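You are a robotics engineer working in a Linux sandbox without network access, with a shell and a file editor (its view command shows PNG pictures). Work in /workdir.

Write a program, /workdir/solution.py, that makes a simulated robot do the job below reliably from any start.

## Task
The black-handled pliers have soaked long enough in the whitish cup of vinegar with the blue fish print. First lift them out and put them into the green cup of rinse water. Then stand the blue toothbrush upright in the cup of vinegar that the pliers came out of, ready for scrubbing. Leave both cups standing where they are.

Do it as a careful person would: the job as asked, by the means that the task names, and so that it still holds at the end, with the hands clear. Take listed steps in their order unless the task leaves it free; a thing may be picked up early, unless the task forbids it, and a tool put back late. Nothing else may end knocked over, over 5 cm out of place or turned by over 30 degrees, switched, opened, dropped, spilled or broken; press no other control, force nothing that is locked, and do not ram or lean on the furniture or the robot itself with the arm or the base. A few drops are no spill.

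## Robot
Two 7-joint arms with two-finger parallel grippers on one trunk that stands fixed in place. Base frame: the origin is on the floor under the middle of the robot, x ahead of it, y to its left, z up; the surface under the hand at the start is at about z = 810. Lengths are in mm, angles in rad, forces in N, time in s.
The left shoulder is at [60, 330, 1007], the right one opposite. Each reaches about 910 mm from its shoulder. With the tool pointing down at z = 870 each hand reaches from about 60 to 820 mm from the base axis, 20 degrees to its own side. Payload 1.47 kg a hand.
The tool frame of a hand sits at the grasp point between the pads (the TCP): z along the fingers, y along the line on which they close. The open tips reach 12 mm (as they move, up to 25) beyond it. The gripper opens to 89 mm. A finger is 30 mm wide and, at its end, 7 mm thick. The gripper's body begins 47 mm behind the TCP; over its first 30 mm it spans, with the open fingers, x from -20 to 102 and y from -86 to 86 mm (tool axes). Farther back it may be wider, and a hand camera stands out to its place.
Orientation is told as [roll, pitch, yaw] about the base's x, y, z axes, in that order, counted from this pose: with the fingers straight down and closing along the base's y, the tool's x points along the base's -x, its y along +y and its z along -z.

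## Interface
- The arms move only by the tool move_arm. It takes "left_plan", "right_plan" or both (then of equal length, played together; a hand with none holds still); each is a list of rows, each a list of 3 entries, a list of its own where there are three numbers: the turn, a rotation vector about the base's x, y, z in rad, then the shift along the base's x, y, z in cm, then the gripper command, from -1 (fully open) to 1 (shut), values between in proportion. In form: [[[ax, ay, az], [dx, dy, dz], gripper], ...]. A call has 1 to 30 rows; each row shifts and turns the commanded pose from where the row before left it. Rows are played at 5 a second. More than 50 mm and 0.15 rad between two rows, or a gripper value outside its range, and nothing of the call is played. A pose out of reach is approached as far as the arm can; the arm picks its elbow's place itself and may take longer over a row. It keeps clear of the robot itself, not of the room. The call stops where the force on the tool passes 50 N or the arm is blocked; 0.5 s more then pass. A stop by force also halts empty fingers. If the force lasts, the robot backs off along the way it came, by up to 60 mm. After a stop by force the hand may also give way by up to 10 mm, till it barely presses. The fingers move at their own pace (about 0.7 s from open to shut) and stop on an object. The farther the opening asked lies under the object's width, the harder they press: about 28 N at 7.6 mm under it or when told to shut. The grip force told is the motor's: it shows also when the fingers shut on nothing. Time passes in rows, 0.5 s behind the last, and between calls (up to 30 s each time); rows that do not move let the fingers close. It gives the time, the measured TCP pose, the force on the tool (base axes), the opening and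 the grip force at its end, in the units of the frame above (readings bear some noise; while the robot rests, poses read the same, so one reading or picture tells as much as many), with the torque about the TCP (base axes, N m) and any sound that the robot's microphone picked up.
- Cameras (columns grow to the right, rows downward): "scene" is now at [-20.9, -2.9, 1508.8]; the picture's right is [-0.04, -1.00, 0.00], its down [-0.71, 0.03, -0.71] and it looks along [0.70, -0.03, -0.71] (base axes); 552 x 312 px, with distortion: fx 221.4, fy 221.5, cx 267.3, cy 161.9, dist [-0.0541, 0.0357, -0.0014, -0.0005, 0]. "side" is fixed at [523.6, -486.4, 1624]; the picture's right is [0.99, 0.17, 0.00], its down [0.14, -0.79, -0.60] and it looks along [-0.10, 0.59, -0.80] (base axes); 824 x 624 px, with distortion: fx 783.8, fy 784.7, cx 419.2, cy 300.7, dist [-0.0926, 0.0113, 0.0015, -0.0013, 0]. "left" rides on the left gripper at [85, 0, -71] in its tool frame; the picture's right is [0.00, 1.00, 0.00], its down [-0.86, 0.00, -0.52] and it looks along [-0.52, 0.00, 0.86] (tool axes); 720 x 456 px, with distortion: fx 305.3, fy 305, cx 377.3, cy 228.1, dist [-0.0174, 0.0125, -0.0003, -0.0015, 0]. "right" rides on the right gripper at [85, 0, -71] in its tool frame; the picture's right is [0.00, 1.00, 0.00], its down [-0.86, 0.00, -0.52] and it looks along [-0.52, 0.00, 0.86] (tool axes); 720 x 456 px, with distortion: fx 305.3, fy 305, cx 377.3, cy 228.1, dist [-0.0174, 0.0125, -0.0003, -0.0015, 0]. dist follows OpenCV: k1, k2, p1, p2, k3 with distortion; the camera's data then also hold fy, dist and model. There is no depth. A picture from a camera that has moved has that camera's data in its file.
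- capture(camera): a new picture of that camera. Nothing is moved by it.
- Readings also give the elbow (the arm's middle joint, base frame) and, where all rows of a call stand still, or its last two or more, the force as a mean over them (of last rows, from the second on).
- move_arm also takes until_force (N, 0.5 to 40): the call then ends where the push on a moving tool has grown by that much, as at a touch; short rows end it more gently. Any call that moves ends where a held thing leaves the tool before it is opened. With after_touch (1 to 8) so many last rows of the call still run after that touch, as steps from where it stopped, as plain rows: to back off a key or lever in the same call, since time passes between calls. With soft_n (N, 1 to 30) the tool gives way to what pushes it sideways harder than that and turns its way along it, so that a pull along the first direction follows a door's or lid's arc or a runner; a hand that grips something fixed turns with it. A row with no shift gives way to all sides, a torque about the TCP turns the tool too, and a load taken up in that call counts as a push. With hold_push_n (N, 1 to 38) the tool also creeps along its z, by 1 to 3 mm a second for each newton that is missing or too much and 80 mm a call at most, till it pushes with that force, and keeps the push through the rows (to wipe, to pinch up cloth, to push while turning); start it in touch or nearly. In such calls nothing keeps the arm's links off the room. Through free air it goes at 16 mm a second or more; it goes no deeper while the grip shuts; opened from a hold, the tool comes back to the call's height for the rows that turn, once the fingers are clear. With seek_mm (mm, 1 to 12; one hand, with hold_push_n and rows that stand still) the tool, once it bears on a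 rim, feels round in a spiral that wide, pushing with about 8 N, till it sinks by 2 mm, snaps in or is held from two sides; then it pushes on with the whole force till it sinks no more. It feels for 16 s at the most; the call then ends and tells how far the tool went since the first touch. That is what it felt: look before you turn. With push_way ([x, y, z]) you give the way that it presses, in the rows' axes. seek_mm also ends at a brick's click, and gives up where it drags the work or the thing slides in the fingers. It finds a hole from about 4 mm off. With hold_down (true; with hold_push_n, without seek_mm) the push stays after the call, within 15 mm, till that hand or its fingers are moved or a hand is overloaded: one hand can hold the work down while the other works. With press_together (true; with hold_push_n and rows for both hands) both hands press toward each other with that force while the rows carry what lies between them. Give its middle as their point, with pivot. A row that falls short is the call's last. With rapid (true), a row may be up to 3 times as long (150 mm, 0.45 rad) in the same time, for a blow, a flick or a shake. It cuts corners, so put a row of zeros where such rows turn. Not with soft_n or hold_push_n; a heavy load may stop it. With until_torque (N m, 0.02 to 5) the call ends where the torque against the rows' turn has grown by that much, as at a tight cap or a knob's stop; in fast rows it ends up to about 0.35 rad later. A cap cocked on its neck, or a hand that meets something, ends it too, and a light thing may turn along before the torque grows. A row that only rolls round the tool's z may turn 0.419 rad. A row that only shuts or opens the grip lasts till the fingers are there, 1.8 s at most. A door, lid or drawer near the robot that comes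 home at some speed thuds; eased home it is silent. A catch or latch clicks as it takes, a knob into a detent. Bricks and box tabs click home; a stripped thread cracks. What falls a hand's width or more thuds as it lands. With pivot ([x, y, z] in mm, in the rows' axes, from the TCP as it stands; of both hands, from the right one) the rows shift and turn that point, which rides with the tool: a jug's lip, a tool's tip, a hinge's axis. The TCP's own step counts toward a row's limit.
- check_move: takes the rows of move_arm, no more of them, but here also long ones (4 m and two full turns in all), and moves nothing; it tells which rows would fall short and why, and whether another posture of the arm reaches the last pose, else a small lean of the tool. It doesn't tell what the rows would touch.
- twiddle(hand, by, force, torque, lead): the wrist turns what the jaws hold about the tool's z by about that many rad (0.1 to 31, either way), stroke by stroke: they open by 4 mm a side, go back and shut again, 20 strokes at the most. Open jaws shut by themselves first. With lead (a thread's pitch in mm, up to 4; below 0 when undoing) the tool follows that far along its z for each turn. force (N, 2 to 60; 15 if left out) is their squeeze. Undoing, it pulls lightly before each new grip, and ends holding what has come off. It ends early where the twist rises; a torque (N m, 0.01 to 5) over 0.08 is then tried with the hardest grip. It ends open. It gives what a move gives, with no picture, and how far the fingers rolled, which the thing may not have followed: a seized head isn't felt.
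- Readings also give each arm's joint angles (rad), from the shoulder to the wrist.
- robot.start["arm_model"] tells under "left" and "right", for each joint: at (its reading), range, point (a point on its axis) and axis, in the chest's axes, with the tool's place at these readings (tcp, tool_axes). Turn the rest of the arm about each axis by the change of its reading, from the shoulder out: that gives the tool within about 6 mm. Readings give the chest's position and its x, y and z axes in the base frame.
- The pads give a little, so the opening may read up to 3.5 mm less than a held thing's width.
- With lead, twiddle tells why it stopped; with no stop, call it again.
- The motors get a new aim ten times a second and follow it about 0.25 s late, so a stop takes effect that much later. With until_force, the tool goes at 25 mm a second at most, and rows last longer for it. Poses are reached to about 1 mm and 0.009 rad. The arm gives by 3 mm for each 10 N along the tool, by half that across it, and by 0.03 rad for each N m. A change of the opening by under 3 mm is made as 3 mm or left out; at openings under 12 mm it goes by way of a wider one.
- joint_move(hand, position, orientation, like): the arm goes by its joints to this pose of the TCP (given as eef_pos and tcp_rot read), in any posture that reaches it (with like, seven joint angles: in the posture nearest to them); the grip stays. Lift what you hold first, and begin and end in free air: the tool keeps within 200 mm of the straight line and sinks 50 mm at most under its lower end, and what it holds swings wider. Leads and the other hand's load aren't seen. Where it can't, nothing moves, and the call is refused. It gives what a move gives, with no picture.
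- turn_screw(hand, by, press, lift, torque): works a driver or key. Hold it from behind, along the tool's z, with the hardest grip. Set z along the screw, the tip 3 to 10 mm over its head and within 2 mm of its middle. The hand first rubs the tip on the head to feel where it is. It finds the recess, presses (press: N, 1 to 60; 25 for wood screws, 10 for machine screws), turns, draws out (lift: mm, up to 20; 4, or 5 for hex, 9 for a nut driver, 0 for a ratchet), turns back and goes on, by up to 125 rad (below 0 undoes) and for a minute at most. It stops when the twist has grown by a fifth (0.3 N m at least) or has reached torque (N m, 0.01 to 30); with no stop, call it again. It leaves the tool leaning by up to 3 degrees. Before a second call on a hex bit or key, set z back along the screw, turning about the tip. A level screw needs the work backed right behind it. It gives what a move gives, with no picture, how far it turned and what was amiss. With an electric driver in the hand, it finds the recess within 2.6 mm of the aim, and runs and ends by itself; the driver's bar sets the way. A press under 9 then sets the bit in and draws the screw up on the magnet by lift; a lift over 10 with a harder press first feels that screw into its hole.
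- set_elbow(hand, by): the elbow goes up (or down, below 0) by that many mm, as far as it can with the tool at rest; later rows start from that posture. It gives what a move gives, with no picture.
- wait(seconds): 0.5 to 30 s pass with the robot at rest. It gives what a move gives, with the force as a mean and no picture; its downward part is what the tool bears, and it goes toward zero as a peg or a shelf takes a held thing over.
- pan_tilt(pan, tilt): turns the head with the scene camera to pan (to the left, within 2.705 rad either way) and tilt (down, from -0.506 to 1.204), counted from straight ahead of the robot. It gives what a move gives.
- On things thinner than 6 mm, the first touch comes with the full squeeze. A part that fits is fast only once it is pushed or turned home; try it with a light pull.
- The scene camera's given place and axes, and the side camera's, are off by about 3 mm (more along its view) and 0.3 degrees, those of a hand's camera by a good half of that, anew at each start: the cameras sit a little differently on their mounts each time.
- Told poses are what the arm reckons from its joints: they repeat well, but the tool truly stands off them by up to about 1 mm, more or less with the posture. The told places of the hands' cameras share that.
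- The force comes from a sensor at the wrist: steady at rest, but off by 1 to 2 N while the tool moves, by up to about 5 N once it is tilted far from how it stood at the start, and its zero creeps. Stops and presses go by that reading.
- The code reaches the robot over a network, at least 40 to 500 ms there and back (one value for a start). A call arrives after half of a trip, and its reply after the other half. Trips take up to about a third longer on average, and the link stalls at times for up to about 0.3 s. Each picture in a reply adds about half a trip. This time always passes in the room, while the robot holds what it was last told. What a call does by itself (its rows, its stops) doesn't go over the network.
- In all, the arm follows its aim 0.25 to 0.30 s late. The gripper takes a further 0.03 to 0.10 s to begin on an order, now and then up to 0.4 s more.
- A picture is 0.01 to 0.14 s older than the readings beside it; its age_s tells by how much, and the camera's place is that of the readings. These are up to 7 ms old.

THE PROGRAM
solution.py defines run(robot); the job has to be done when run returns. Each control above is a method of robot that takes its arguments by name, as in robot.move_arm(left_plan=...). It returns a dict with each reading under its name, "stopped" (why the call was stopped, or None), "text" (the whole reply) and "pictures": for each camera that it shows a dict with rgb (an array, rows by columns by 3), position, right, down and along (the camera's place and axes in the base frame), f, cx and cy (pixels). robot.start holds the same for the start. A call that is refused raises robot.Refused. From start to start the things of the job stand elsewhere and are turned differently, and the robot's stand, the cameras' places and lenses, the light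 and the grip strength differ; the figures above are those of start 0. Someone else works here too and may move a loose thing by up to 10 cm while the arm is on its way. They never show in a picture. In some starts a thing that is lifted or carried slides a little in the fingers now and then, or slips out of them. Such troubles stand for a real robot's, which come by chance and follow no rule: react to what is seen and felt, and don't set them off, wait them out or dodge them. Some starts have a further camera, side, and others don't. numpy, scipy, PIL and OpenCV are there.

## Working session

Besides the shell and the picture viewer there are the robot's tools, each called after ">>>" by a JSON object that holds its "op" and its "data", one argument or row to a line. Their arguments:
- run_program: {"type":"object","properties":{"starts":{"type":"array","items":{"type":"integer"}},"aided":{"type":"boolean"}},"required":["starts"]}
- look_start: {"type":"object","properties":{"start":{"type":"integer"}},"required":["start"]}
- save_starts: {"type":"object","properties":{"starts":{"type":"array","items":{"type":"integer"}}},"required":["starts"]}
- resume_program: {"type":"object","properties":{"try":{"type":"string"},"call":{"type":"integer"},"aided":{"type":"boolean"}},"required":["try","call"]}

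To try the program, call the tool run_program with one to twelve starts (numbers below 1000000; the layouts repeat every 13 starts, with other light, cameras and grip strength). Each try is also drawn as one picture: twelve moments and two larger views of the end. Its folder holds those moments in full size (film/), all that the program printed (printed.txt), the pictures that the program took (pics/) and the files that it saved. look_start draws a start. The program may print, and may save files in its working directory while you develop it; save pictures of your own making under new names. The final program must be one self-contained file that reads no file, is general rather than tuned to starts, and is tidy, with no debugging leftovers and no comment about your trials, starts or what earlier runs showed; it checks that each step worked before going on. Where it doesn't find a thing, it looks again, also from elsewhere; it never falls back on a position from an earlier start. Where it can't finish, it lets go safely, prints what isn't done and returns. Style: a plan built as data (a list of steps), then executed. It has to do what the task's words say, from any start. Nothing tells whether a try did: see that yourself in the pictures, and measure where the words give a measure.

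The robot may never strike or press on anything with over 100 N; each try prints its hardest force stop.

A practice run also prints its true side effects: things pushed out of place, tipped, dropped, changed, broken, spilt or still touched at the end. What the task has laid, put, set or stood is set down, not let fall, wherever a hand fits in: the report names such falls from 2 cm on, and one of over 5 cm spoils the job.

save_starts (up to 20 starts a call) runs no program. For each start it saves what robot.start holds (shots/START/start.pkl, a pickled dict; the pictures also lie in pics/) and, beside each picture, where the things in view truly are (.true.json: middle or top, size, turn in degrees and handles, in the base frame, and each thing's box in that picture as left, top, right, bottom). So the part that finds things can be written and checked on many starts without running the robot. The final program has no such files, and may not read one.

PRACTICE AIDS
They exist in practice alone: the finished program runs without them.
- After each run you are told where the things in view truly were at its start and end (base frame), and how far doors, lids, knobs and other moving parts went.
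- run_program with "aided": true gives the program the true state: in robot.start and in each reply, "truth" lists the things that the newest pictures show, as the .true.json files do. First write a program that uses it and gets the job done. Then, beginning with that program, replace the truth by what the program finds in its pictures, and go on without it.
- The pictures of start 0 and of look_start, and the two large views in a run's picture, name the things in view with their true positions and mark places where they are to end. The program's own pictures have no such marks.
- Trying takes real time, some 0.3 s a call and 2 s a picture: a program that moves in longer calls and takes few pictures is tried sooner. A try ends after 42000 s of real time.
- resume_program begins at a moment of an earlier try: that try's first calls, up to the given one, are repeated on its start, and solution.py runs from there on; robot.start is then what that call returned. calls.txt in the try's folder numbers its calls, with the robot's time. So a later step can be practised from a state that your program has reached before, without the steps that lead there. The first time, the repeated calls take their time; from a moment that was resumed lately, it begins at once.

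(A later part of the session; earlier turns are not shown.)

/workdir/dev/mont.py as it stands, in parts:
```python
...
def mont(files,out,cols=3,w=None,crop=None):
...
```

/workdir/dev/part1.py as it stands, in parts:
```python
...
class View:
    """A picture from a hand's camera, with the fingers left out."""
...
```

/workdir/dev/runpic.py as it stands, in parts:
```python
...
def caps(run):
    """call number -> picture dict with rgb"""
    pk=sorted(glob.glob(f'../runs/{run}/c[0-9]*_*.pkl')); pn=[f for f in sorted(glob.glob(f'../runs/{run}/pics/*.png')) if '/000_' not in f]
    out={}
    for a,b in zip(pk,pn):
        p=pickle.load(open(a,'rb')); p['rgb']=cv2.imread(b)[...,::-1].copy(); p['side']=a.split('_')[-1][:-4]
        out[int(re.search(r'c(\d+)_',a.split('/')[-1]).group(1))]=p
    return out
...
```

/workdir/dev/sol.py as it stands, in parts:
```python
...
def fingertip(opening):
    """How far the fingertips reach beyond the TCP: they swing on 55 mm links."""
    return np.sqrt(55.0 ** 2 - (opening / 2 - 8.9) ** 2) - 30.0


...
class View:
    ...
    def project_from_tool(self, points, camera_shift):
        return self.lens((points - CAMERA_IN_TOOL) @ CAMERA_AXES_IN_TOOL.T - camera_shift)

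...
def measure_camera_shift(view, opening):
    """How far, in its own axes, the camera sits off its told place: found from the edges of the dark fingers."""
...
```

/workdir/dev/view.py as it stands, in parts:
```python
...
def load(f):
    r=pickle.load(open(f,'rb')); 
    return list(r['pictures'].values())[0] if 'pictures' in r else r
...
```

```bash
cd /workdir/dev; cat debug.py runpic.py mock.py; ls /workdir/runs
```

```text
import pickle as _pk
np.set_printoptions(precision=1, suppress=True)
_log = open('log.txt', 'w')
def L(*a): print(*a, file=_log, flush=True)
def _lie(l): return f'foot{l.foot} lean {np.arccos(np.clip(l.along[2],-1,1))/DEG:.0f} az {azimuth(l.along)/DEG:.0f} s{l.score:.2f}'
class _Proxy:
    def __init__(s, r): s.r = r; s.start = r.start; s.Refused = r.Refused; s.n = 0; s.seen = {}; s.last = r.start
    def _t(s, r):
        return ' '.join(f"{t['name'][:6]}{t['centre']}y{t['yaw']:.0f}t{t['tilt']}".replace('.0','').replace(' ','') for t in r.get('truth', []) if t['name'] in ('long-nose pliers', 'blue toothbrush', 'rinse cup', 'fish print cup'))
    def _c(s, r):
        o = []
        for t in r.get('truth', []):
            if t['name'] in ('long-nose pliers', 'blue toothbrush', 'rinse cup', 'fish print cup'):
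                x = f"{t['name'][:4]}{t['centre']}y{t['yaw']:.0f}t{t['tilt']}".replace('.0','').replace(' ','')
                if s.seen.get(t['name']) != x: o.append(x)
                s.seen[t['name']] = x
        return ' '.join(o)
    def move_arm(s, **k):
        s.n += 1; r = s.r.move_arm(**k); h = 'left' if 'left_plan' in k else 'right'; s.last = r
        extra = [l for l in r['text'].split('\n') if not l.startswith(('left_', 'right_', 'chest', 'head', 'clock')) and 'joints allow' not in l]
        L(f"  {s.n} t{r['clock']} {h[0]} rows {len(k[h+'_plan'])} {r[h+'_eef_pos']} F{r[h+'_force']} w{r[h+'_width']} ", s._c(r), ' '.join(extra)[:110])
        return r
    def check_move(s, **k):
        s.n += 1; r = s.r.check_move(**k)
        if 'short' in r['text']: L(f'  {s.n} check', r['text'][:170])
        return r
    def capture(s, **k):
        s.n += 1; r = s.r.capture(**k); L(f"  {s.n} capture {k['camera']}", s._c(r))
        p = dict(r['pictures'][k['camera']]); del p['rgb']; p['opening'] = s.last.get(k['camera'] + '_width'); p['truth'] = r.get('truth')
        _pk.dump(p, open(f'c{s.n:03d}_{k["camera"]}.pkl', 'wb'))
        return r
    def __getattr__(s, n): return getattr(s.r, n)
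def _wrapf(name, fmt):
    f = globals()[name]
    def g(*a, **k):
        r = f(*a, **k); L('    ' + name, fmt(r)); return r
    globals()[name] = g
for _n in ('find_in_cup', 'find_lying', 'find_held'): _wrapf(_n, _lie)
_fc = find_cups
def find_cups(*a):
    r = _fc(*a)
    if r: L('    cups', ' '.join(f"{'G' if c.green else 'W'}{c.xy}{c.score:.2f}" for c in r))
    return r
def _wrapm(name):
    f = getattr(Job, name)
    def g(job, *a, **k):
        L('==', name, *[getattr(x, 'name', x) for x in a if isinstance(x, (Shape, str))])
        try: r = f(job, *a, **k)
        except Setback as e: L('!! SETBACK', e); raise
        if name == 'approach' and job.grasp: L('   grasp', job.grasp.arm.side, round(job.grasp.yaw / DEG), round(job.grasp.tilt / DEG), job.grasp.side)
        if name == 'take': L('   pose', np.round(job.arm.pose.angles / DEG), 'held foot', job.held.foot, 'top', job.held.at(job.load.length))
        if name == 'carry': L('   entry', round(job.entry_yaw / DEG), round(job.arm.pose.tilt / DEG))
        return r
    setattr(Job, name, g)
for _n in 'survey find approach take lift carry lower release check_stands clear_hands recover give_up watch shift lay_down'.split():
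    if hasattr(Job, _n): _wrapm(_n)
_run = run
def run(robot): _run(_Proxy(robot))
import pickle,glob,re,numpy as np,cv2
import sol as S
def caps(run):
    """call number -> picture dict with rgb"""
    pk=sorted(glob.glob(f'../runs/{run}/c[0-9]*_*.pkl')); pn=[f for f in sorted(glob.glob(f'../runs/{run}/pics/*.png')) if '/000_' not in f]
    out={}
    for a,b in zip(pk,pn):
        p=pickle.load(open(a,'rb')); p['rgb']=cv2.imread(b)[...,::-1].copy(); p['side']=a.split('_')[-1][:-4]
        out[int(re.search(r'c(\d+)_',a.split('/')[-1]).group(1))]=p
    return out
def show(p,cue='black',w=480):
    v=S.View(p,p['opening']); im=np.ascontiguousarray(p['rgb'][...,::-1]).copy()
    c=(v.cues[cue]*255).astype(np.uint8); c=np.dstack([c,c,c]); c[v.free==0]=(0,0,120)
    return im,c
import pickle,sys,time,glob,json
import sol as S
from sol import *
np.set_printoptions(precision=1,suppress=True)
class R:
    class Refused(Exception): pass
def job_for(s):
    r=R(); r.start=pickle.load(open(f'../shots/{s}/start.pkl','rb')); j=Job(r); th={}
    for k in (s,s+13,s+26):
      for f in glob.glob(f'../shots/{k}/pics/*.true.json'):
        for t in json.load(open(f))['things']: th.setdefault(t['name'],t)
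    vin=np.array(th['long-nose pliers']['centre'][:2])+[-11,6]
    j.cups={'vinegar':vin,'rinse':np.array(th['rinse cup']['centre'][:2])}
    al=np.sin(20*DEG)*heading(17*DEG)+np.cos(20*DEG)*UP
    j.lies[PLIERS]=Lie(np.append(vin+(-20.5,-2),813),axes_from(al,heading(115*DEG)))
    b=th['blue toothbrush']; j.lies[BRUSH]=lying(np.append(b['centre'][:2],815),b['yaw']*DEG,95)
    return j
def show(j,shape,cup,n=2):
    t=time.time(); g=j.grasps(shape,cup); t=time.time()-t
    o=f'{len(g)} ({t:.1f}s)'
    for x in g[:n]:
        p=j.pose_of(shape,x); h=p.grip_on(j.lies[shape]); e=j.entries(x.arm,shape,h,cup)[0]; d=way_into_cup(shape,h,j.cups[cup],e[1])[-1]
        o+=f' | {x.arm.side} {np.round(p.angles/DEG)} tipz {p.carry(24.8*UP)[2]:.0f} in {np.round(d.angles/DEG)} rise {least_rise(d,j.cups[cup])}'
    return o
if __name__=='__main__':
  for s in range(13):
    j=job_for(s); print(s,'P',show(j,PLIERS,'rinse'))
    j.lies[PLIERS]=Lie(np.append(j.cups['rinse'],813),np.eye(3)); print(s,'B',show(j,BRUSH,'vinegar'))
002_start0
003_start0
004_start0
005_start0
007_start0
008_start0
009_start0
010_start0
011_start0
012_start1
012_start2
012_start3
012_start4
012_start5
012_start6
013_start1
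013_start2
013_start3
013_start4
013_start5
014_start2
015_start2
016_start2
```

```bash
cd /workdir/dev; sed -n 328,478p part2.py
```

```text
        return float(min(gaps))

    def travel_pose(self, arm, pose):
        """The pose, raised if need be till the hand and its load pass over everything."""
        lowest = pose.carry(np.vstack([body_points(arm.opening), finger_points(arm.opening)]))[:, 2].min()
        rise = TRAVEL_HEIGHT - lowest
        if self.load and arm is self.arm:
            tops = [RIM] + [lie.at(shape.length)[2] for shape, lie in self.lies.items()]
            rise = max(rise, max(tops) + 22.0 - spine(self.load, pose.holding(self.held))[:, 2].min())
        return pose.shifted(max(rise, 0.0) * UP)

    def routes(self, arm, goal):
        """Routes over the things to the goal: straight, and with the wrist's turn made nearer the shoulder."""
        start = arm.pose
        outward = unit((start.place + goal.place - 2 * arm.shoulder) * (1, 1, 0))
        hub = np.append((arm.shoulder + 430.0 * outward)[:2], 1100.0)
        level_start, level_goal = (pose_with((0, 0, 20), pose.carry(20.0 * UP), pose.yaw, 0.0) for pose in (start, goal))
        for corners in ([start, goal], [start, level_start, level_goal], [start, level_start, goal], [start, level_goal],
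                        [start, Pose(hub, start.yaw, 0.0), Pose(hub, goal.yaw, 0.0), goal],
                        [start, Pose(hub, start.yaw, 0.0), Pose(hub, goal.yaw, 0.0), level_goal],
                        [level_start, Pose(hub, start.yaw, 0.0), Pose(hub, goal.yaw, 0.0), goal],
                        [level_start, Pose(hub, start.yaw, 0.0), Pose(hub, goal.yaw, 0.0), level_goal]):
            route = [self.travel_pose(arm, pose) for pose in corners[:1] + subdivide(corners, 400.0, 0.6)] + [goal]
            if max(arm.stretch(pose) for pose in route) < ARM_REACH:
                yield route

    def route_to(self, arm, poses):
        """A route to the first of the poses from which the arm can go on through the others, or None."""
        for _, route in zip(range(3), self.routes(arm, poses[0])):
            if self.room(arm, subdivide(route[-2:], 25.0, 0.2), arm.opening, self.load) > 3.0 \
                    and arm.can_follow(route + poses[1:]):
                return route
        return None

    def travel(self, arm, route):
        if self.load and arm is self.arm:
            arm.move(route, step=30.0, angle_step=0.11)
        else:
            arm.move(route)

    def go_to_first(self, arm, poses):
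        """Travel to the first of these poses that the arm can reach. Tells whether there was one."""
        for pose in poses:
            route = self.route_to(arm, [pose])
            if route:
                self.travel(arm, route)
                return True
        return False

    def rest(self, arm):
        pose = arm.rest_pose()
        if np.linalg.norm(arm.pose.place - pose.place) > 20.0:
            self.go_to_first(arm, [pose, replace(pose, yaw=arm.pose.yaw, tilt=0.0)])

    def take_arm(self, arm):
        """Put this arm to work, with the other out of its way."""
        self.arm = arm
        self.rest(self.idle_arm)

    def nearest_arms(self, place):
        return sorted(self.arms, key=lambda arm: np.linalg.norm(place - arm.shoulder) - 150.0 * (arm is self.arm))

    # ---- looking

    def close_views(self, target):
        """Pictures of a place from near by, each from elsewhere."""
        for arm in self.nearest_arms(target):
            for back, height, swing in ((70.0, 220.0, 0.0), (130.0, 230.0, 0.6 * arm.sign), (180.0, 260.0, -0.4 * arm.sign)):
                self.take_arm(arm)
                if self.go_to_first(arm, [arm.pose_to_see(target, back, height, swing)]):
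                    yield arm.look()

    def wide_views(self):
        """Pictures of the whole table, each from elsewhere."""
        for arm, (x, y) in product(self.nearest_arms(self.arm.pose.place), ((560, 60), (520, 300), (760, 120))):
            self.take_arm(arm)
            if self.go_to_first(arm, [arm.pose_to_see(np.array([x, y * arm.sign, TABLE]), 0.5 * x - 130.0, 450.0)]):
                yield arm.look()

    def see_cup(self, name, view, reach=130.0):
        """Note where the picture shows the cup. Gives how far that is from where it was; None if unseen."""
        before = self.cups[name]
        cups = [cup for cup in find_cups(view, area_around(before, reach)) if cup.green == (name == "rinse")
                and all(np.linalg.norm(cup.xy - xy) > 40.0 for xy in self.other_cups)]
        if not cups:
            return None
        self.cups[name] = cups[0].xy
        shift = np.append(cups[0].xy - before, 0.0)
        for shape, lie in self.lies.items():
            if stands(lie) and np.linalg.norm(lie.foot[:2] - before) < RIM_RADIUS:
                self.lies[shape] = replace(lie, foot=lie.foot + shift)
        return float(np.linalg.norm(shift))

    def note(self, shape, lie, least=None):
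        seen = lie.score > (least or MANNERS[shape].seen)
        if seen:
            self.lies[shape] = lie
        return seen

    def see_in_cup(self, shape, name, view):
        return self.see_cup(name, view) is not None and self.note(shape, find_in_cup(shape, [view], self.cups[name]))

    def see_again(self, shape, view):
        """Look for the thing about where it was last seen."""
        name = self.cup_of(shape)
        if name:
            return self.see_in_cup(shape, name, view)
        for cup in self.cups:
            self.see_cup(cup, view)
        return self.note(shape, find_lying(shape, view, area_around(self.lies[shape].at(80.0), 170.0)), 0.58)

    def survey(self):
        """Find the green cup, the whitish cup with the pliers in it, and the toothbrush."""
        first = [arm.view(self.robot.start) for arm in self.arms]
        for view in chain(first, self.wide_views()):
            for cup in find_cups(view, WORK_AREA):
                if cup.green:
                    self.cups.setdefault("rinse", cup.xy)
                elif "vinegar" not in self.cups and self.note(PLIERS, find_in_cup(PLIERS, [view], cup.xy), 0.25):
                    self.cups["vinegar"] = cup.xy
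                else:
                    self.other_cups.append(cup.xy)
            self.other_cups = [xy for xy in self.other_cups
                               if all(np.linalg.norm(xy - own) > 70.0 for own in self.cups.values())]
            if BRUSH not in self.lies:
                self.note(BRUSH, find_lying(BRUSH, view, WORK_AREA), 0.6)
            if len(self.cups) == 2 and BRUSH in self.lies:
                return
        if len(self.cups) < 2:
            raise Setback("the two cups were not both seen")

    def confirm(self, shape):
        """Look closely where the thing was last seen."""
        lie = self.lies[shape]
        target = np.append(lie.foot[:2], RIM) if stands(lie) else lie.at(80.0) + 60.0 * UP
        if any(self.see_again(shape, view) for view in islice(self.close_views(target), 2)):
            return True
        del self.lies[shape]
        return False

    def find(self, shape):
        """Find the thing: where it was last seen, in either cup, or lying on the table."""
        if shape in self.lies and self.confirm(shape):
            return
        for name in self.cups:
            if any(self.see_in_cup(shape, name, view) for view in islice(self.close_views(np.append(self.cups[name], RIM)), 1)):
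                return
        for view in self.wide_views():
            for name in self.cups:
                self.see_cup(name, view, 300.0)
            if self.note(shape, find_lying(shape, view, WORK_AREA), 0.5) and self.confirm(shape):
```

```bash
cd /workdir; cat runs/013_start3/log.txt | cut -c1-220; ls runs/013_start3 runs/013_start3/pics
```

```text
== survey
    cups W[674.7 166.3]0.64
    find_in_cup foot[687.1 145.5 812.5] lean 14 az 76 s0.41
    find_lying foot[420.9 239.9 815. ] lean 90 az 7 s0.84
    cups G[629.1 -37.2]0.93
== find pliers
  2 t7.4 r rows 27 [259.9, -479.8, 1199.9] F[0.1, 0.0, 0.0] w88.8  long[691,158,889]y-155t70 rins[636,-36,877]y148t0 blue[513,250,818]y7t0 
  4 t13.5 l rows 27 [607.2, 169.8, 1053.8] F[-1.8, 0.7, 0.1] w88.8  fish[680,164,877]y-90t0 
  5 capture left 
    cups W[680.2 165. ]0.86
    find_in_cup foot[667.2 162.  810.9] lean 16 az 21 s0.69
== approach pliers rinse
  7 t17.2 l rows 8 [709.1, 155.1, 1031.0] F[-0.9, 0.2, -0.7] w88.8   
   grasp left 190 -20 [ 0.4 -0.9 -0. ]
== take pliers
  8 capture left 
    cups W[681.  164.9]0.96
    find_in_cup foot[660.3 162.2 813.4] lean 20 az 20 s0.68
  9 t18.8 l rows 2 [713.1, 158.5, 1004.7] F[-0.6, 0.6, -0.2] w88.8   
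  10 capture left 
    cups W[680.6 165. ]0.93
    find_in_cup foot[660.4 163.1 813.8] lean 20 az 18 s0.73
  11 t20.8 l rows 1 [713.7, 158.5, 1005.6] F[-1.4, 0.4, -0.6] w25.9   
  12 t23.2 l rows 9 [712.9, 158.5, 973.0] F[-0.9, 0.3, 0.1] w25.9   
  13 capture left 
  14 t25.3 l rows 4 [713.1, 158.5, 973.0] F[-0.7, -0.6, 0.0] w9.6   
   pose [190. -20.  13.] held foot [-100.   -49.2  125.4] top [  2.  -22.6   2.4]
== lift pliers
  15 t27.5 l rows 7 [684.1, 143.8, 985.2] F[-1.5, 0.5, -1.7] w9.1  long[683,156,899]y-172t86 
  16 t29.9 l rows 9 [680.9, 141.8, 1132.8] F[-1.8, 0.9, -1.7] w9.1  long[695,154,1046]y2t96 
  17 capture left long[695,155,1046]y2t96
    find_held foot[699.7 173.6 961.9] lean 6 az -156 s0.59
== carry pliers rinse
  19 t33.1 l rows 9 [638.9, -57.0, 1134.0] F[-1.2, 0.6, -1.6] w9.1  long[647,-53,1046]y-107t89 
   entry 162 -33
== lower pliers rinse
  20 capture left 
    find_held foot[649.3 -38.6 960.6] lean 1 az 54 s0.59
    cups G[637.5 -35.1]0.64
  21 t34.5 l rows 1 [647.7, -55.1, 1135.9] F[-1.1, 0.3, -1.2] w9.1  long[655,-50,1048]y-113t89 
  22 capture left 
    find_held foot[656.2 -36.5 962.1] lean 1 az 49 s0.58
    cups G[637.2 -35.3]0.60
  23 t38.2 l rows 13 [647.0, -55.0, 1079.4] F[-1.6, 0.4, -1.2] w8.9  long[656,-51,990]y-84t91 
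  24 capture left 
    find_held foot[660.4 -36.9 902.7] lean 1 az 124 s0.58
  25 capture right long[656,-51,990]y-83t91
== watch rinse
  27 t42.0 r rows 12 [472.8, -344.3, 1174.5] F[0.7, -0.4, -0.1] w88.8   
  28 capture right 
    cups G[632.8 -33.7]0.84
  29 t45.5 l rows 13 [646.9, -53.9, 1014.4] F[-1.4, 0.4, -1.3] w9.1  long[658,-52,921]y-65t93 
  30 t47.5 l rows 7 [647.1, -53.7, 990.1] F[-1.3, 0.1, -1.4] w9.1  long[659,-51,897]y-59t93 
  31 t49.4 l rows 19 [647.4, -54.0, 987.6] F[-1.1, 0.4, 0.3] w9.1  long[659,-52,894]y-59t93 stopped in row 7 (left hand): the force on the tool changed by as much as was asked; the commanded pose now li
== release pliers
  32 t50.8 l rows 3 [647.2, -53.4, 987.7] F[-1.6, 0.4, 0.0] w25.7  long[627,-45,886]y-22t115 rins[632,-37,877]y147t0 
  33 t52.6 l rows 6 [633.4, -43.8, 1071.1] F[-1.2, 0.5, -0.5] w25.7   
== check_stands pliers rinse
  35 t55.7 r rows 12 [259.5, -480.1, 1200.3] F[0.6, 0.0, 0.1] w88.8   
  37 t57.4 l rows 5 [562.9, 10.6, 1054.3] F[-1.6, 0.7, 0.3] w25.7   
  38 capture left 
    cups G[632.4 -35.5]0.66
    find_in_cup foot[656.9 -50.1 812.5] lean 13 az 145 s0.28
  40 t60.6 l rows 8 [513.6, -37.9, 1063.7] F[-2.0, 1.0, -0.6] w25.7   
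  41 capture left 
    cups G[632.9 -35.6]0.74
    find_in_cup foot[663.9 -36.9 813.9] lean 23 az 168 s0.50
== find toothbrush
  43 t64.2 l rows 11 [418.9, 264.4, 984.2] F[-2.1, 0.8, -0.6] w25.7   
  44 capture left 
    find_lying foot[419.6 238.9 815. ] lean 90 az 7 s0.87
== approach toothbrush vinegar
  46 t71.3 l rows 30 [542.7, 255.8, 1063.2] F[0.1, -0.1, -0.1] w25.7   
  47 t73.7 l rows 8 [568.0, 255.8, 900.1] F[0.8, -0.3, 0.2] w25.7   
   grasp left 7 -30 [-0.1  1.   0. ]
== take toothbrush
  48 capture left 
    find_lying foot[417.5 239.1 815. ] lean 90 az 7 s0.86
  49 t75.4 l rows 4 [565.4, 257.7, 861.6] F[1.4, -0.6, 0.3] w25.7   
  50 capture left 
    find_lying foot[417.2 239.4 815. ] lean 90 az 7 s0.85
  51 t76.8 l rows 2 [566.0, 257.5, 852.4] F[1.5, -0.4, 0.4] w25.7   
  52 t79.6 l rows 11 [565.2, 257.4, 839.7] F[1.3, -0.6, 1.4] w25.7   stopped in row 11 (left hand): the force on the tool changed by as much as was asked; the commanded pose now l
  53 t80.4 l rows 1 [565.3, 257.3, 840.6] F[1.0, -0.9, 0.2] w25.7   
  54 capture left 
    find_lying foot[416.9 239.3 815. ] lean 90 az 7 s0.85
  55 t82.5 l rows 4 [565.2, 257.2, 840.2] F[1.4, -0.6, 0.6] w9.6   
   pose [  7. -30.  -0.] held foot [116.7   0.9  96.7] top [-46.    0.2   2.5]
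== lift toothbrush
  56 t83.7 l rows 3 [565.1, 257.3, 856.5] F[1.4, -0.6, 0.3] w9.6  blue[513,250,834]y7t0 
  57 t84.9 l rows 3 [565.0, 257.5, 899.7] F[1.1, -0.2, 0.4] w9.6  blue[513,250,878]y7t0 
  58 capture left 
    find_held foot[417.1 239.2 874.3] lean 89 az 7 s0.87
== carry toothbrush vinegar
  60 t90.7 l rows 23 [677.0, 164.6, 1119.8] F[-1.7, 0.8, -0.5] w8.4  blue[693,163,1069]y1t83 
   entry 0 52
== lower toothbrush vinegar
  61 capture left blue[693,163,1069]y1t84
    find_held foot[687.1 164.8 972.9] lean 4 az -0 s0.88
  62 capture right blue[693,163,1069]y1t83
== watch vinegar
  64 t94.3 r rows 12 [515.2, -144.1, 1174.6] F[0.8, -0.6, 0.2] w88.8  blue[693,163,1069]y1t84 
  65 capture right 
    cups W[675.5 164.1]0.89
  66 t95.3 l rows 1 [672.0, 163.8, 1116.1] F[-1.7, 0.9, -0.3] w8.4  blue[686,162,1065]y4t81 
  67 capture left 
    find_held foot[676.5 162.7 968.7] lean 6 az 6 s0.86
  68 capture right 
    cups W[675.6 164. ]0.88
  69 t99.1 l rows 13 [673.0, 164.1, 1061.3] F[-1.6, 0.7, -0.4] w8.4  blue[687,163,1010]y-1t80 
  70 capture left 
    find_held foot[675.8 164.5 913.8] lean 7 az -1 s0.87
    cups W[678.4 164.9]0.79
  71 t102.8 l rows 14 [691.0, 164.8, 997.3] F[-1.8, 1.2, 0.2] w8.4  blue[704,164,945]y0t80 
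  72 t104.8 l rows 7 [691.3, 165.4, 970.8] F[-2.0, 1.0, -0.3] w8.4  blue[704,164,919]y0t80 
  73 t108.5 l rows 15 [691.2, 165.2, 958.9] F[-1.2, 1.6, 0.5] w8.4  blue[704,164,907]y0t79 stopped in row 15 (left hand): the force on the tool changed by as much as was asked; the commanded pose now l
== release toothbrush
  74 t110.3 l rows 3 [691.1, 165.4, 959.0] F[-1.8, 1.3, -0.1] w25.9  blue[707,164,907]y0t78 
  75 t112.5 l rows 8 [668.9, 164.8, 1075.1] F[-1.8, 0.8, -0.2] w25.9   
== check_stands toothbrush vinegar
  77 t115.6 r rows 12 [259.3, -480.4, 1199.9] F[0.5, 0.0, 0.2] w88.8   
  79 t122.3 l rows 30 [602.5, 185.5, 1068.5] F[-1.8, 0.9, -0.4] w25.9   
  80 t123.3 l rows 2 [598.1, 186.4, 1053.5] F[-1.7, 1.0, -0.5] w25.9   
  81 capture left 
    cups W[679.8 164.7]0.94
    find_in_cup foot[702.8 162.9 813.6] lean 2 az 68 s0.84
== clear_hands
  83 t127.1 l rows 14 [259.8, 480.2, 1199.8] F[-0.6, 0.5, -0.3] w25.9   
runs/013_start3:
c005_left.pkl
c008_left.pkl
c010_left.pkl
c013_left.pkl
c017_left.pkl
c020_left.pkl
c022_left.pkl
c024_left.pkl
c025_right.pkl
c028_right.pkl
c038_left.pkl
c041_left.pkl
c044_left.pkl
c048_left.pkl
c050_left.pkl
c054_left.pkl
c058_left.pkl
c061_left.pkl
c062_right.pkl
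c065_right.pkl
c067_left.pkl
c068_right.pkl
c070_left.pkl
c081_left.pkl
calls.txt
film
film.png
log.txt
pics
printed.txt
solution.py

runs/013_start3/pics:
000_left.json
000_left.png
000_right.json
000_right.png
000_scene.json
000_scene.png
000_side.json
000_side.png
007_left.json
007_left.png
010_left.json
010_left.png
013_left.json
013_left.png
016_left.json
016_left.png
021_left.json
021_left.png
025_left.json
025_left.png
027_left.json
027_left.png
030_left.json
030_left.png
031_right.json
031_right.png
034_right.json
034_right.png
047_left.json
047_left.png
050_left.json
050_left.png
054_left.json
054_left.png
059_left.json
059_left.png
061_left.json
061_left.png
066_left.json
066_left.png
071_left.json
071_left.png
075_left.json
075_left.png
076_right.json
076_right.png
079_right.json
079_right.png
081_left.json
081_left.png
082_right.json
082_right.png
085_left.json
085_left.png
100_left.json
100_left.png
```

View /workdir/runs/013_start3/film.png

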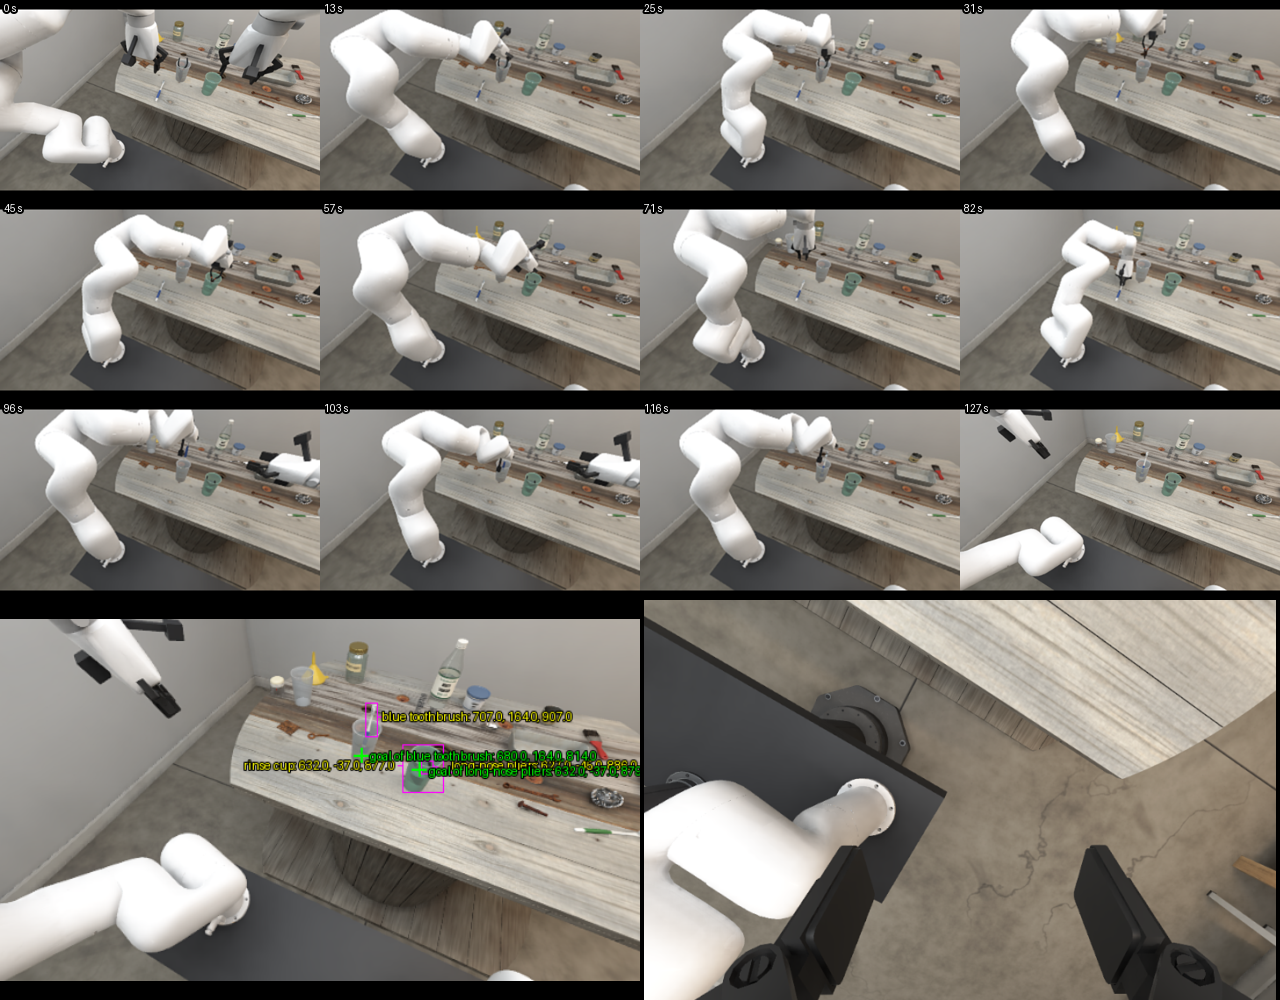

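```bash
cd /workdir/dev; cat mont.py; cat > m3.py <<'E'
import sys,cv2,numpy as np,runpic as R
run=sys.argv[1]; ks=[int(x) for x in sys.argv[2:]]
c=R.caps(run)
ims=[]
for k in ks:
    im=np.ascontiguousarray(c[k]['rgb'][...,::-1]).copy(); cv2.putText(im,str(k),(10,30),0,1,(0,0,255),2); ims.append(im)
while len(ims)%2: ims.append(np.zeros_like(ims[0]))
cv2.imwrite('m1.png',np.vstack([np.hstack(ims[i:i+2]) for i in range(0,len(ims),2)]))
E
python3 m3.py 013_start3 10 13 17 24 38 41
```

```text
import sys,cv2,numpy as np
def mont(files,out,cols=3,w=None,crop=None):
    ims=[]
    for f in files:
        im=cv2.imread(f) if isinstance(f,str) else f
        if crop: im=im[crop[1]:crop[3],crop[0]:crop[2]]
        if w: im=cv2.resize(im,(w,int(im.shape[0]*w/im.shape[1])),interpolation=cv2.INTER_AREA if w<im.shape[1] else cv2.INTER_CUBIC)
        im=im.copy()
        if isinstance(f,str): cv2.putText(im,f[-32:],(3,12),0,0.4,(0,255,255),1)
        ims.append(im)
    H=max(i.shape[0] for i in ims);W=max(i.shape[1] for i in ims)
    rows=(len(ims)+cols-1)//cols
    M=np.zeros((H*rows,W*cols,3),np.uint8)
    for k,i in enumerate(ims): M[k//cols*H:k//cols*H+i.shape[0],k%cols*W:k%cols*W+i.shape[1]]=i
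    cv2.imwrite(out,M)
if __name__=='__main__':
    mont(sys.argv[4:],sys.argv[1],int(sys.argv[2]),int(sys.argv[3]) or None)
```

View /workdir/dev/m1.png

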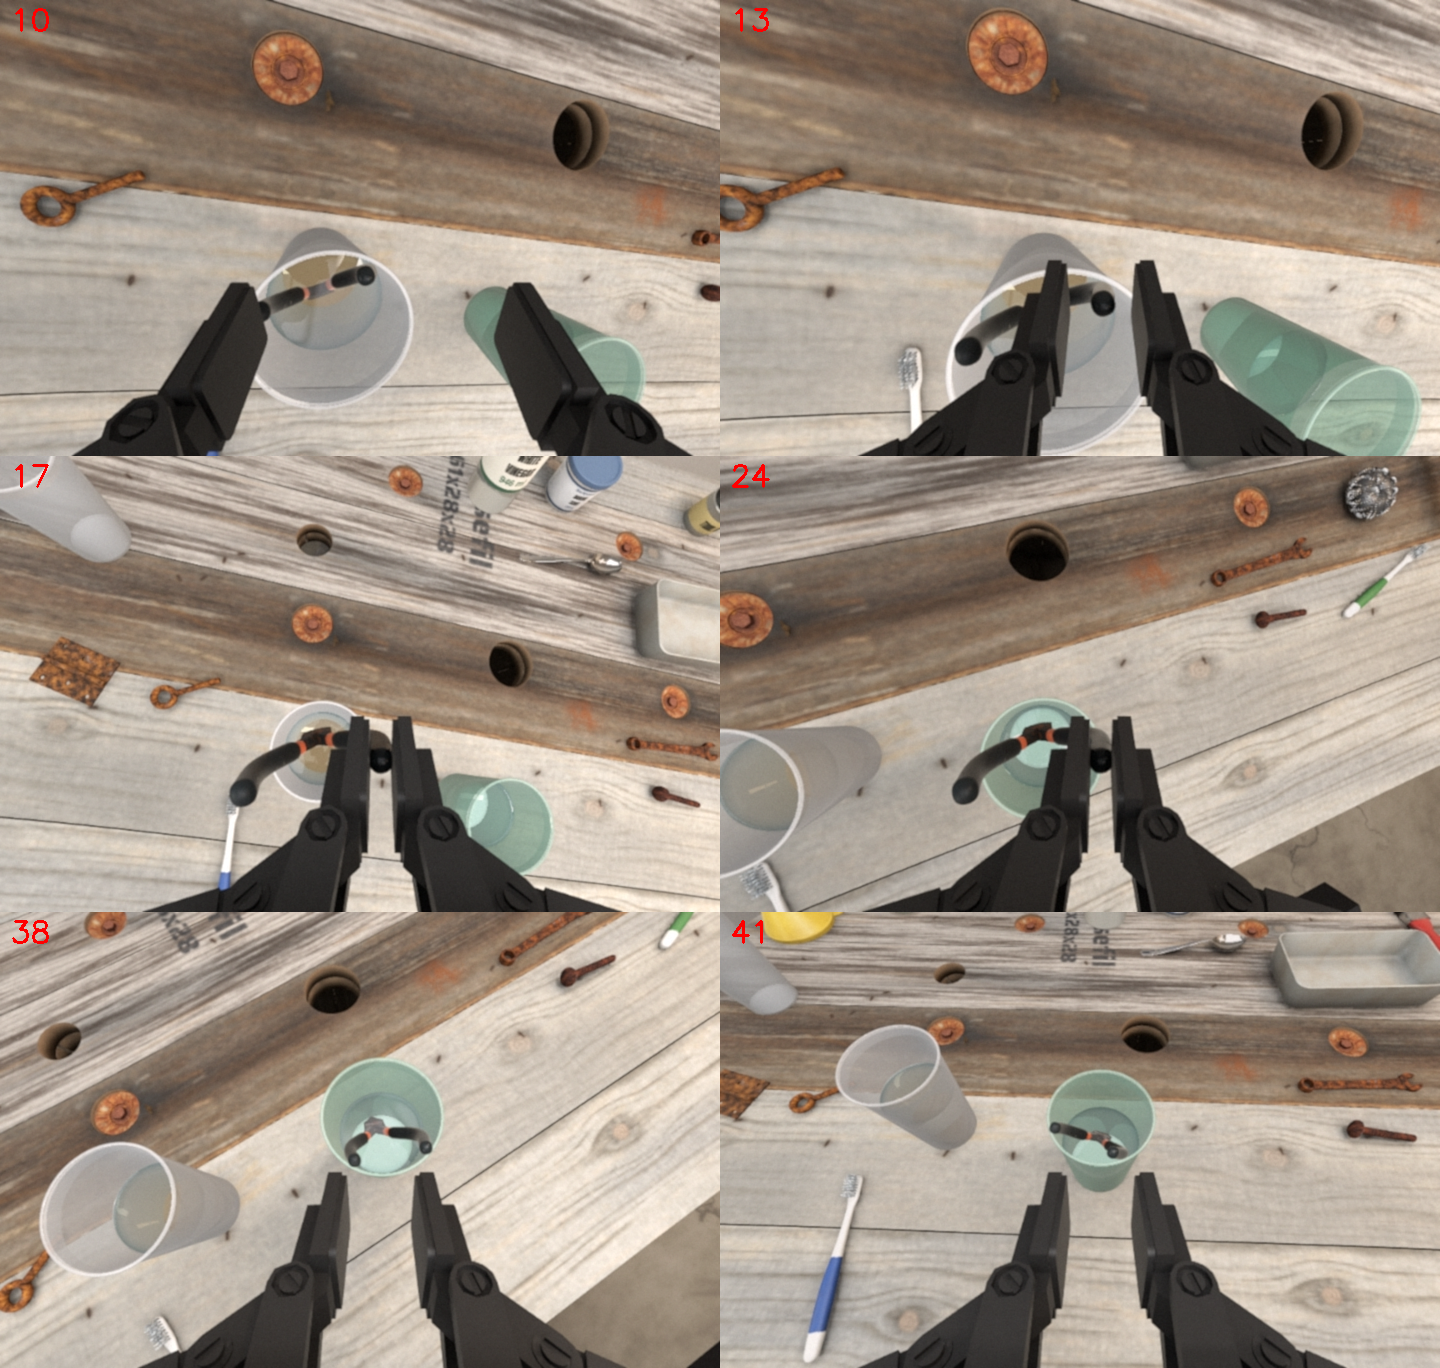

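```bash
cd /workdir/dev; cp part1.py part1_v2.py; cp part2.py part2_v2.py; cat > cue1.py <<'E'
import sys,cv2,numpy as np,runpic as R, sol as S
from mont import mont
items=[('013_start3',5),('013_start3',10),('013_start3',17),('013_start3',38),('013_start1',8),('013_start5',8),('013_start2',20),('013_start4',17)]
ims=[]
for run,k in items:
    c=R.caps(run); k=min(c,key=lambda j:abs(j-k)); p=c[k]; v=S.View(p,p['opening'])
    lv=v.rgb.max(axis=2)
    bg=cv2.morphologyEx(cv2.GaussianBlur(lv,(0,0),2.0),cv2.MORPH_CLOSE,cv2.getStructuringElement(cv2.MORPH_RECT,(41,41)))
    cue=np.clip((0.72-lv/bg)/0.16,0,1)
    def g(c):
        c=(c*255).astype(np.uint8); c=np.dstack([c,c,c]); c[v.free==0]=(0,0,120); return c
    row=[np.ascontiguousarray(p['rgb'][...,::-1]),g(v.cues['black']),g(cue)]
    ims+= [x[130:456,190:560] for x in row]
mont(ims,'m1.png',6,300)
E
python3 cue1.py
```

```text
(no output)
```

View /workdir/dev/m1.png

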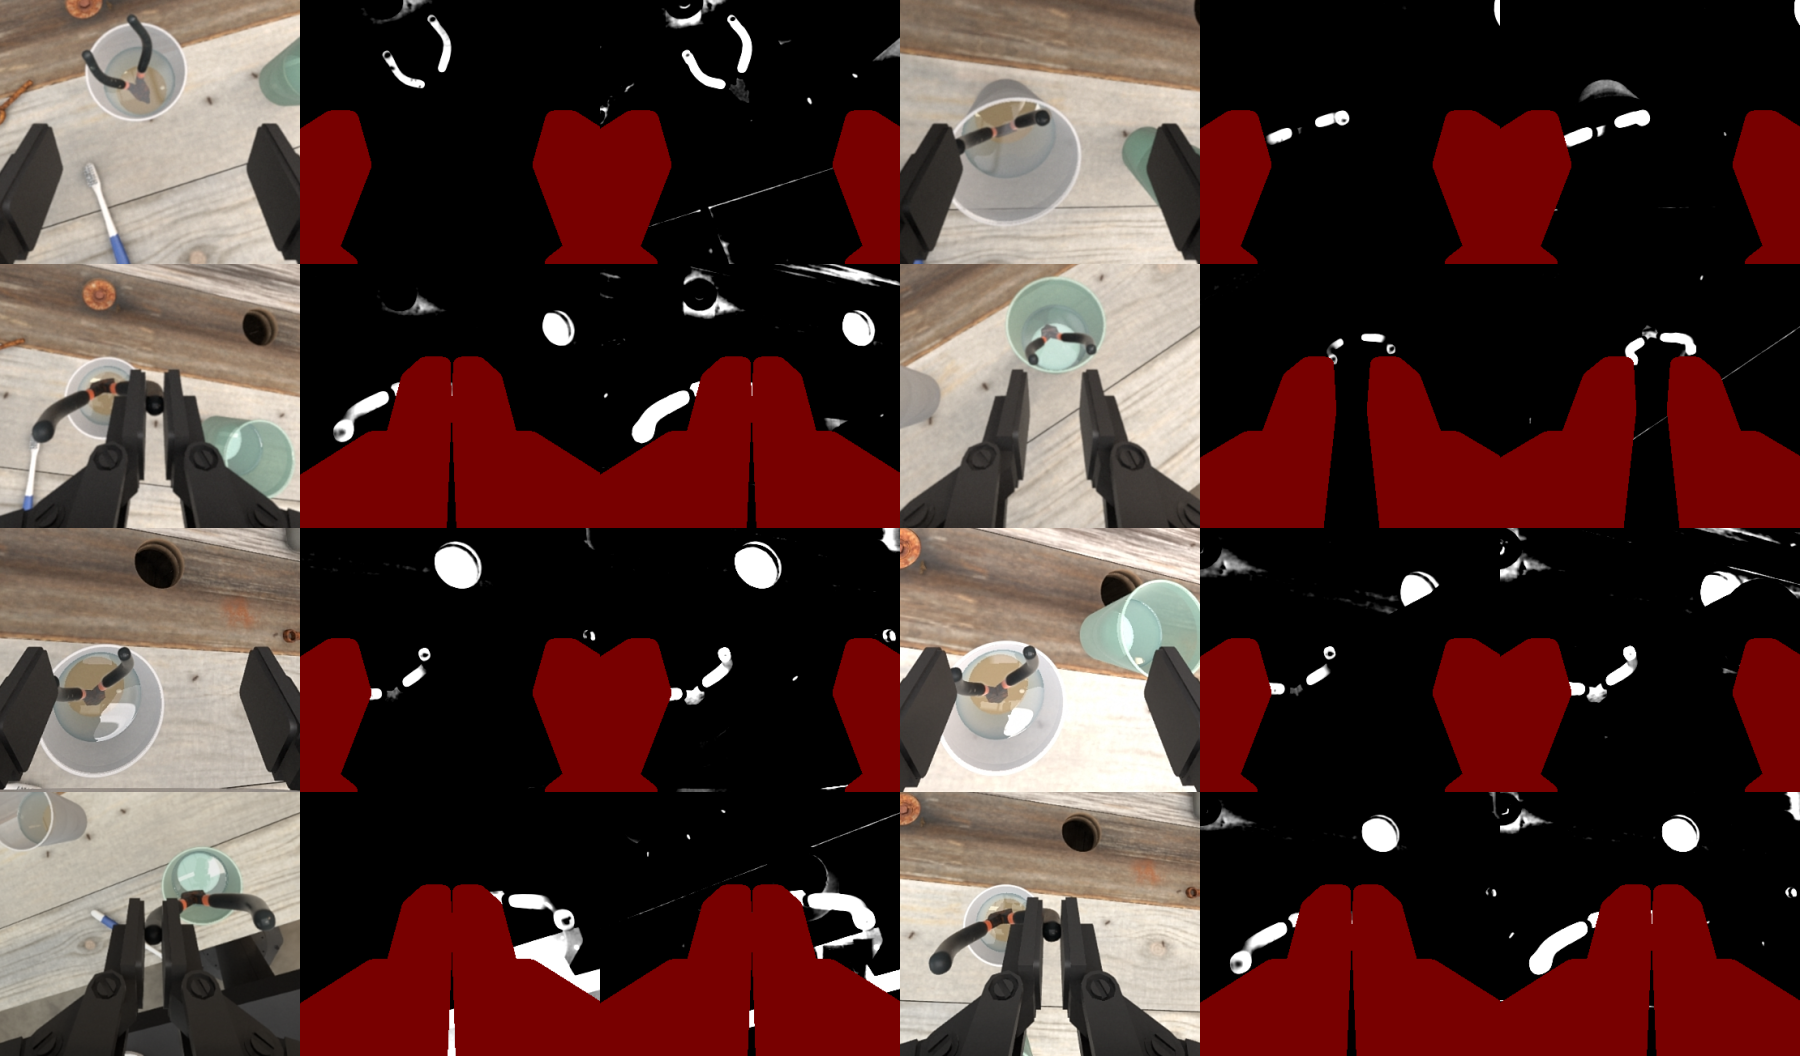

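```bash
cd /workdir/dev; cat > cue2.py <<'E'
import sys,cv2,numpy as np,runpic as R, sol as S, pickle
from mont import mont
from itertools import product
items=[('013_start3',10),('013_start3',17),('013_start3',38),('013_start2',20),('013_start5',8),('013_start4',17)]
ims=[]
for run,k in items:
    c=R.caps(run); k=min(c,key=lambda j:abs(j-k)); p=c[k]
    st=pickle.load(open(f'../shots/{run.split("start")[1]}/start.pkl','rb'))
    sh=S.measure_camera_shift(S.View(st['pictures'][p['side']],88.8),88.8)
    v=S.View(p,p['opening'],sh); im=np.ascontiguousarray(p['rgb'][...,::-1]).copy()
    im=np.clip(255*(im/255.)**0.6,0,255).astype(np.uint8)
    tip, inner = S.fingertip(p['opening']), p['opening'] / 2
    parts=[(15,[(inner, tip), (inner + 7, tip), (inner + 7, tip - 50), (inner, tip - 50)]),
           (10,[(inner+6, tip-3), (inner + 13, tip - 13), (inner + 14, tip - 50), (inner+6, tip - 56)]),
           (12,[(inner + 4, tip - 42), (inner + 20, tip - 42), (inner + 50, tip - 70), (inner + 30, -60), (12, -50)])]
    for side,(w,o) in product((1,-1),parts):
        corners = np.array([(x, side * y, z) for x in (-w,w) for y, z in o])
        px=v.project_from_tool(corners,sh); cv2.polylines(im,[cv2.convexHull(px.astype(np.int32))],True,(0,255,0),1)
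    cs,_=cv2.findContours((v.free==0).astype(np.uint8),cv2.RETR_LIST,cv2.CHAIN_APPROX_NONE); cv2.drawContours(im,cs,-1,(0,0,255),1)
    ims.append(im[220:456,80:680])
mont(ims,'m1.png',2,900)
E
python3 cue2.py
```

```text
(no output)
```

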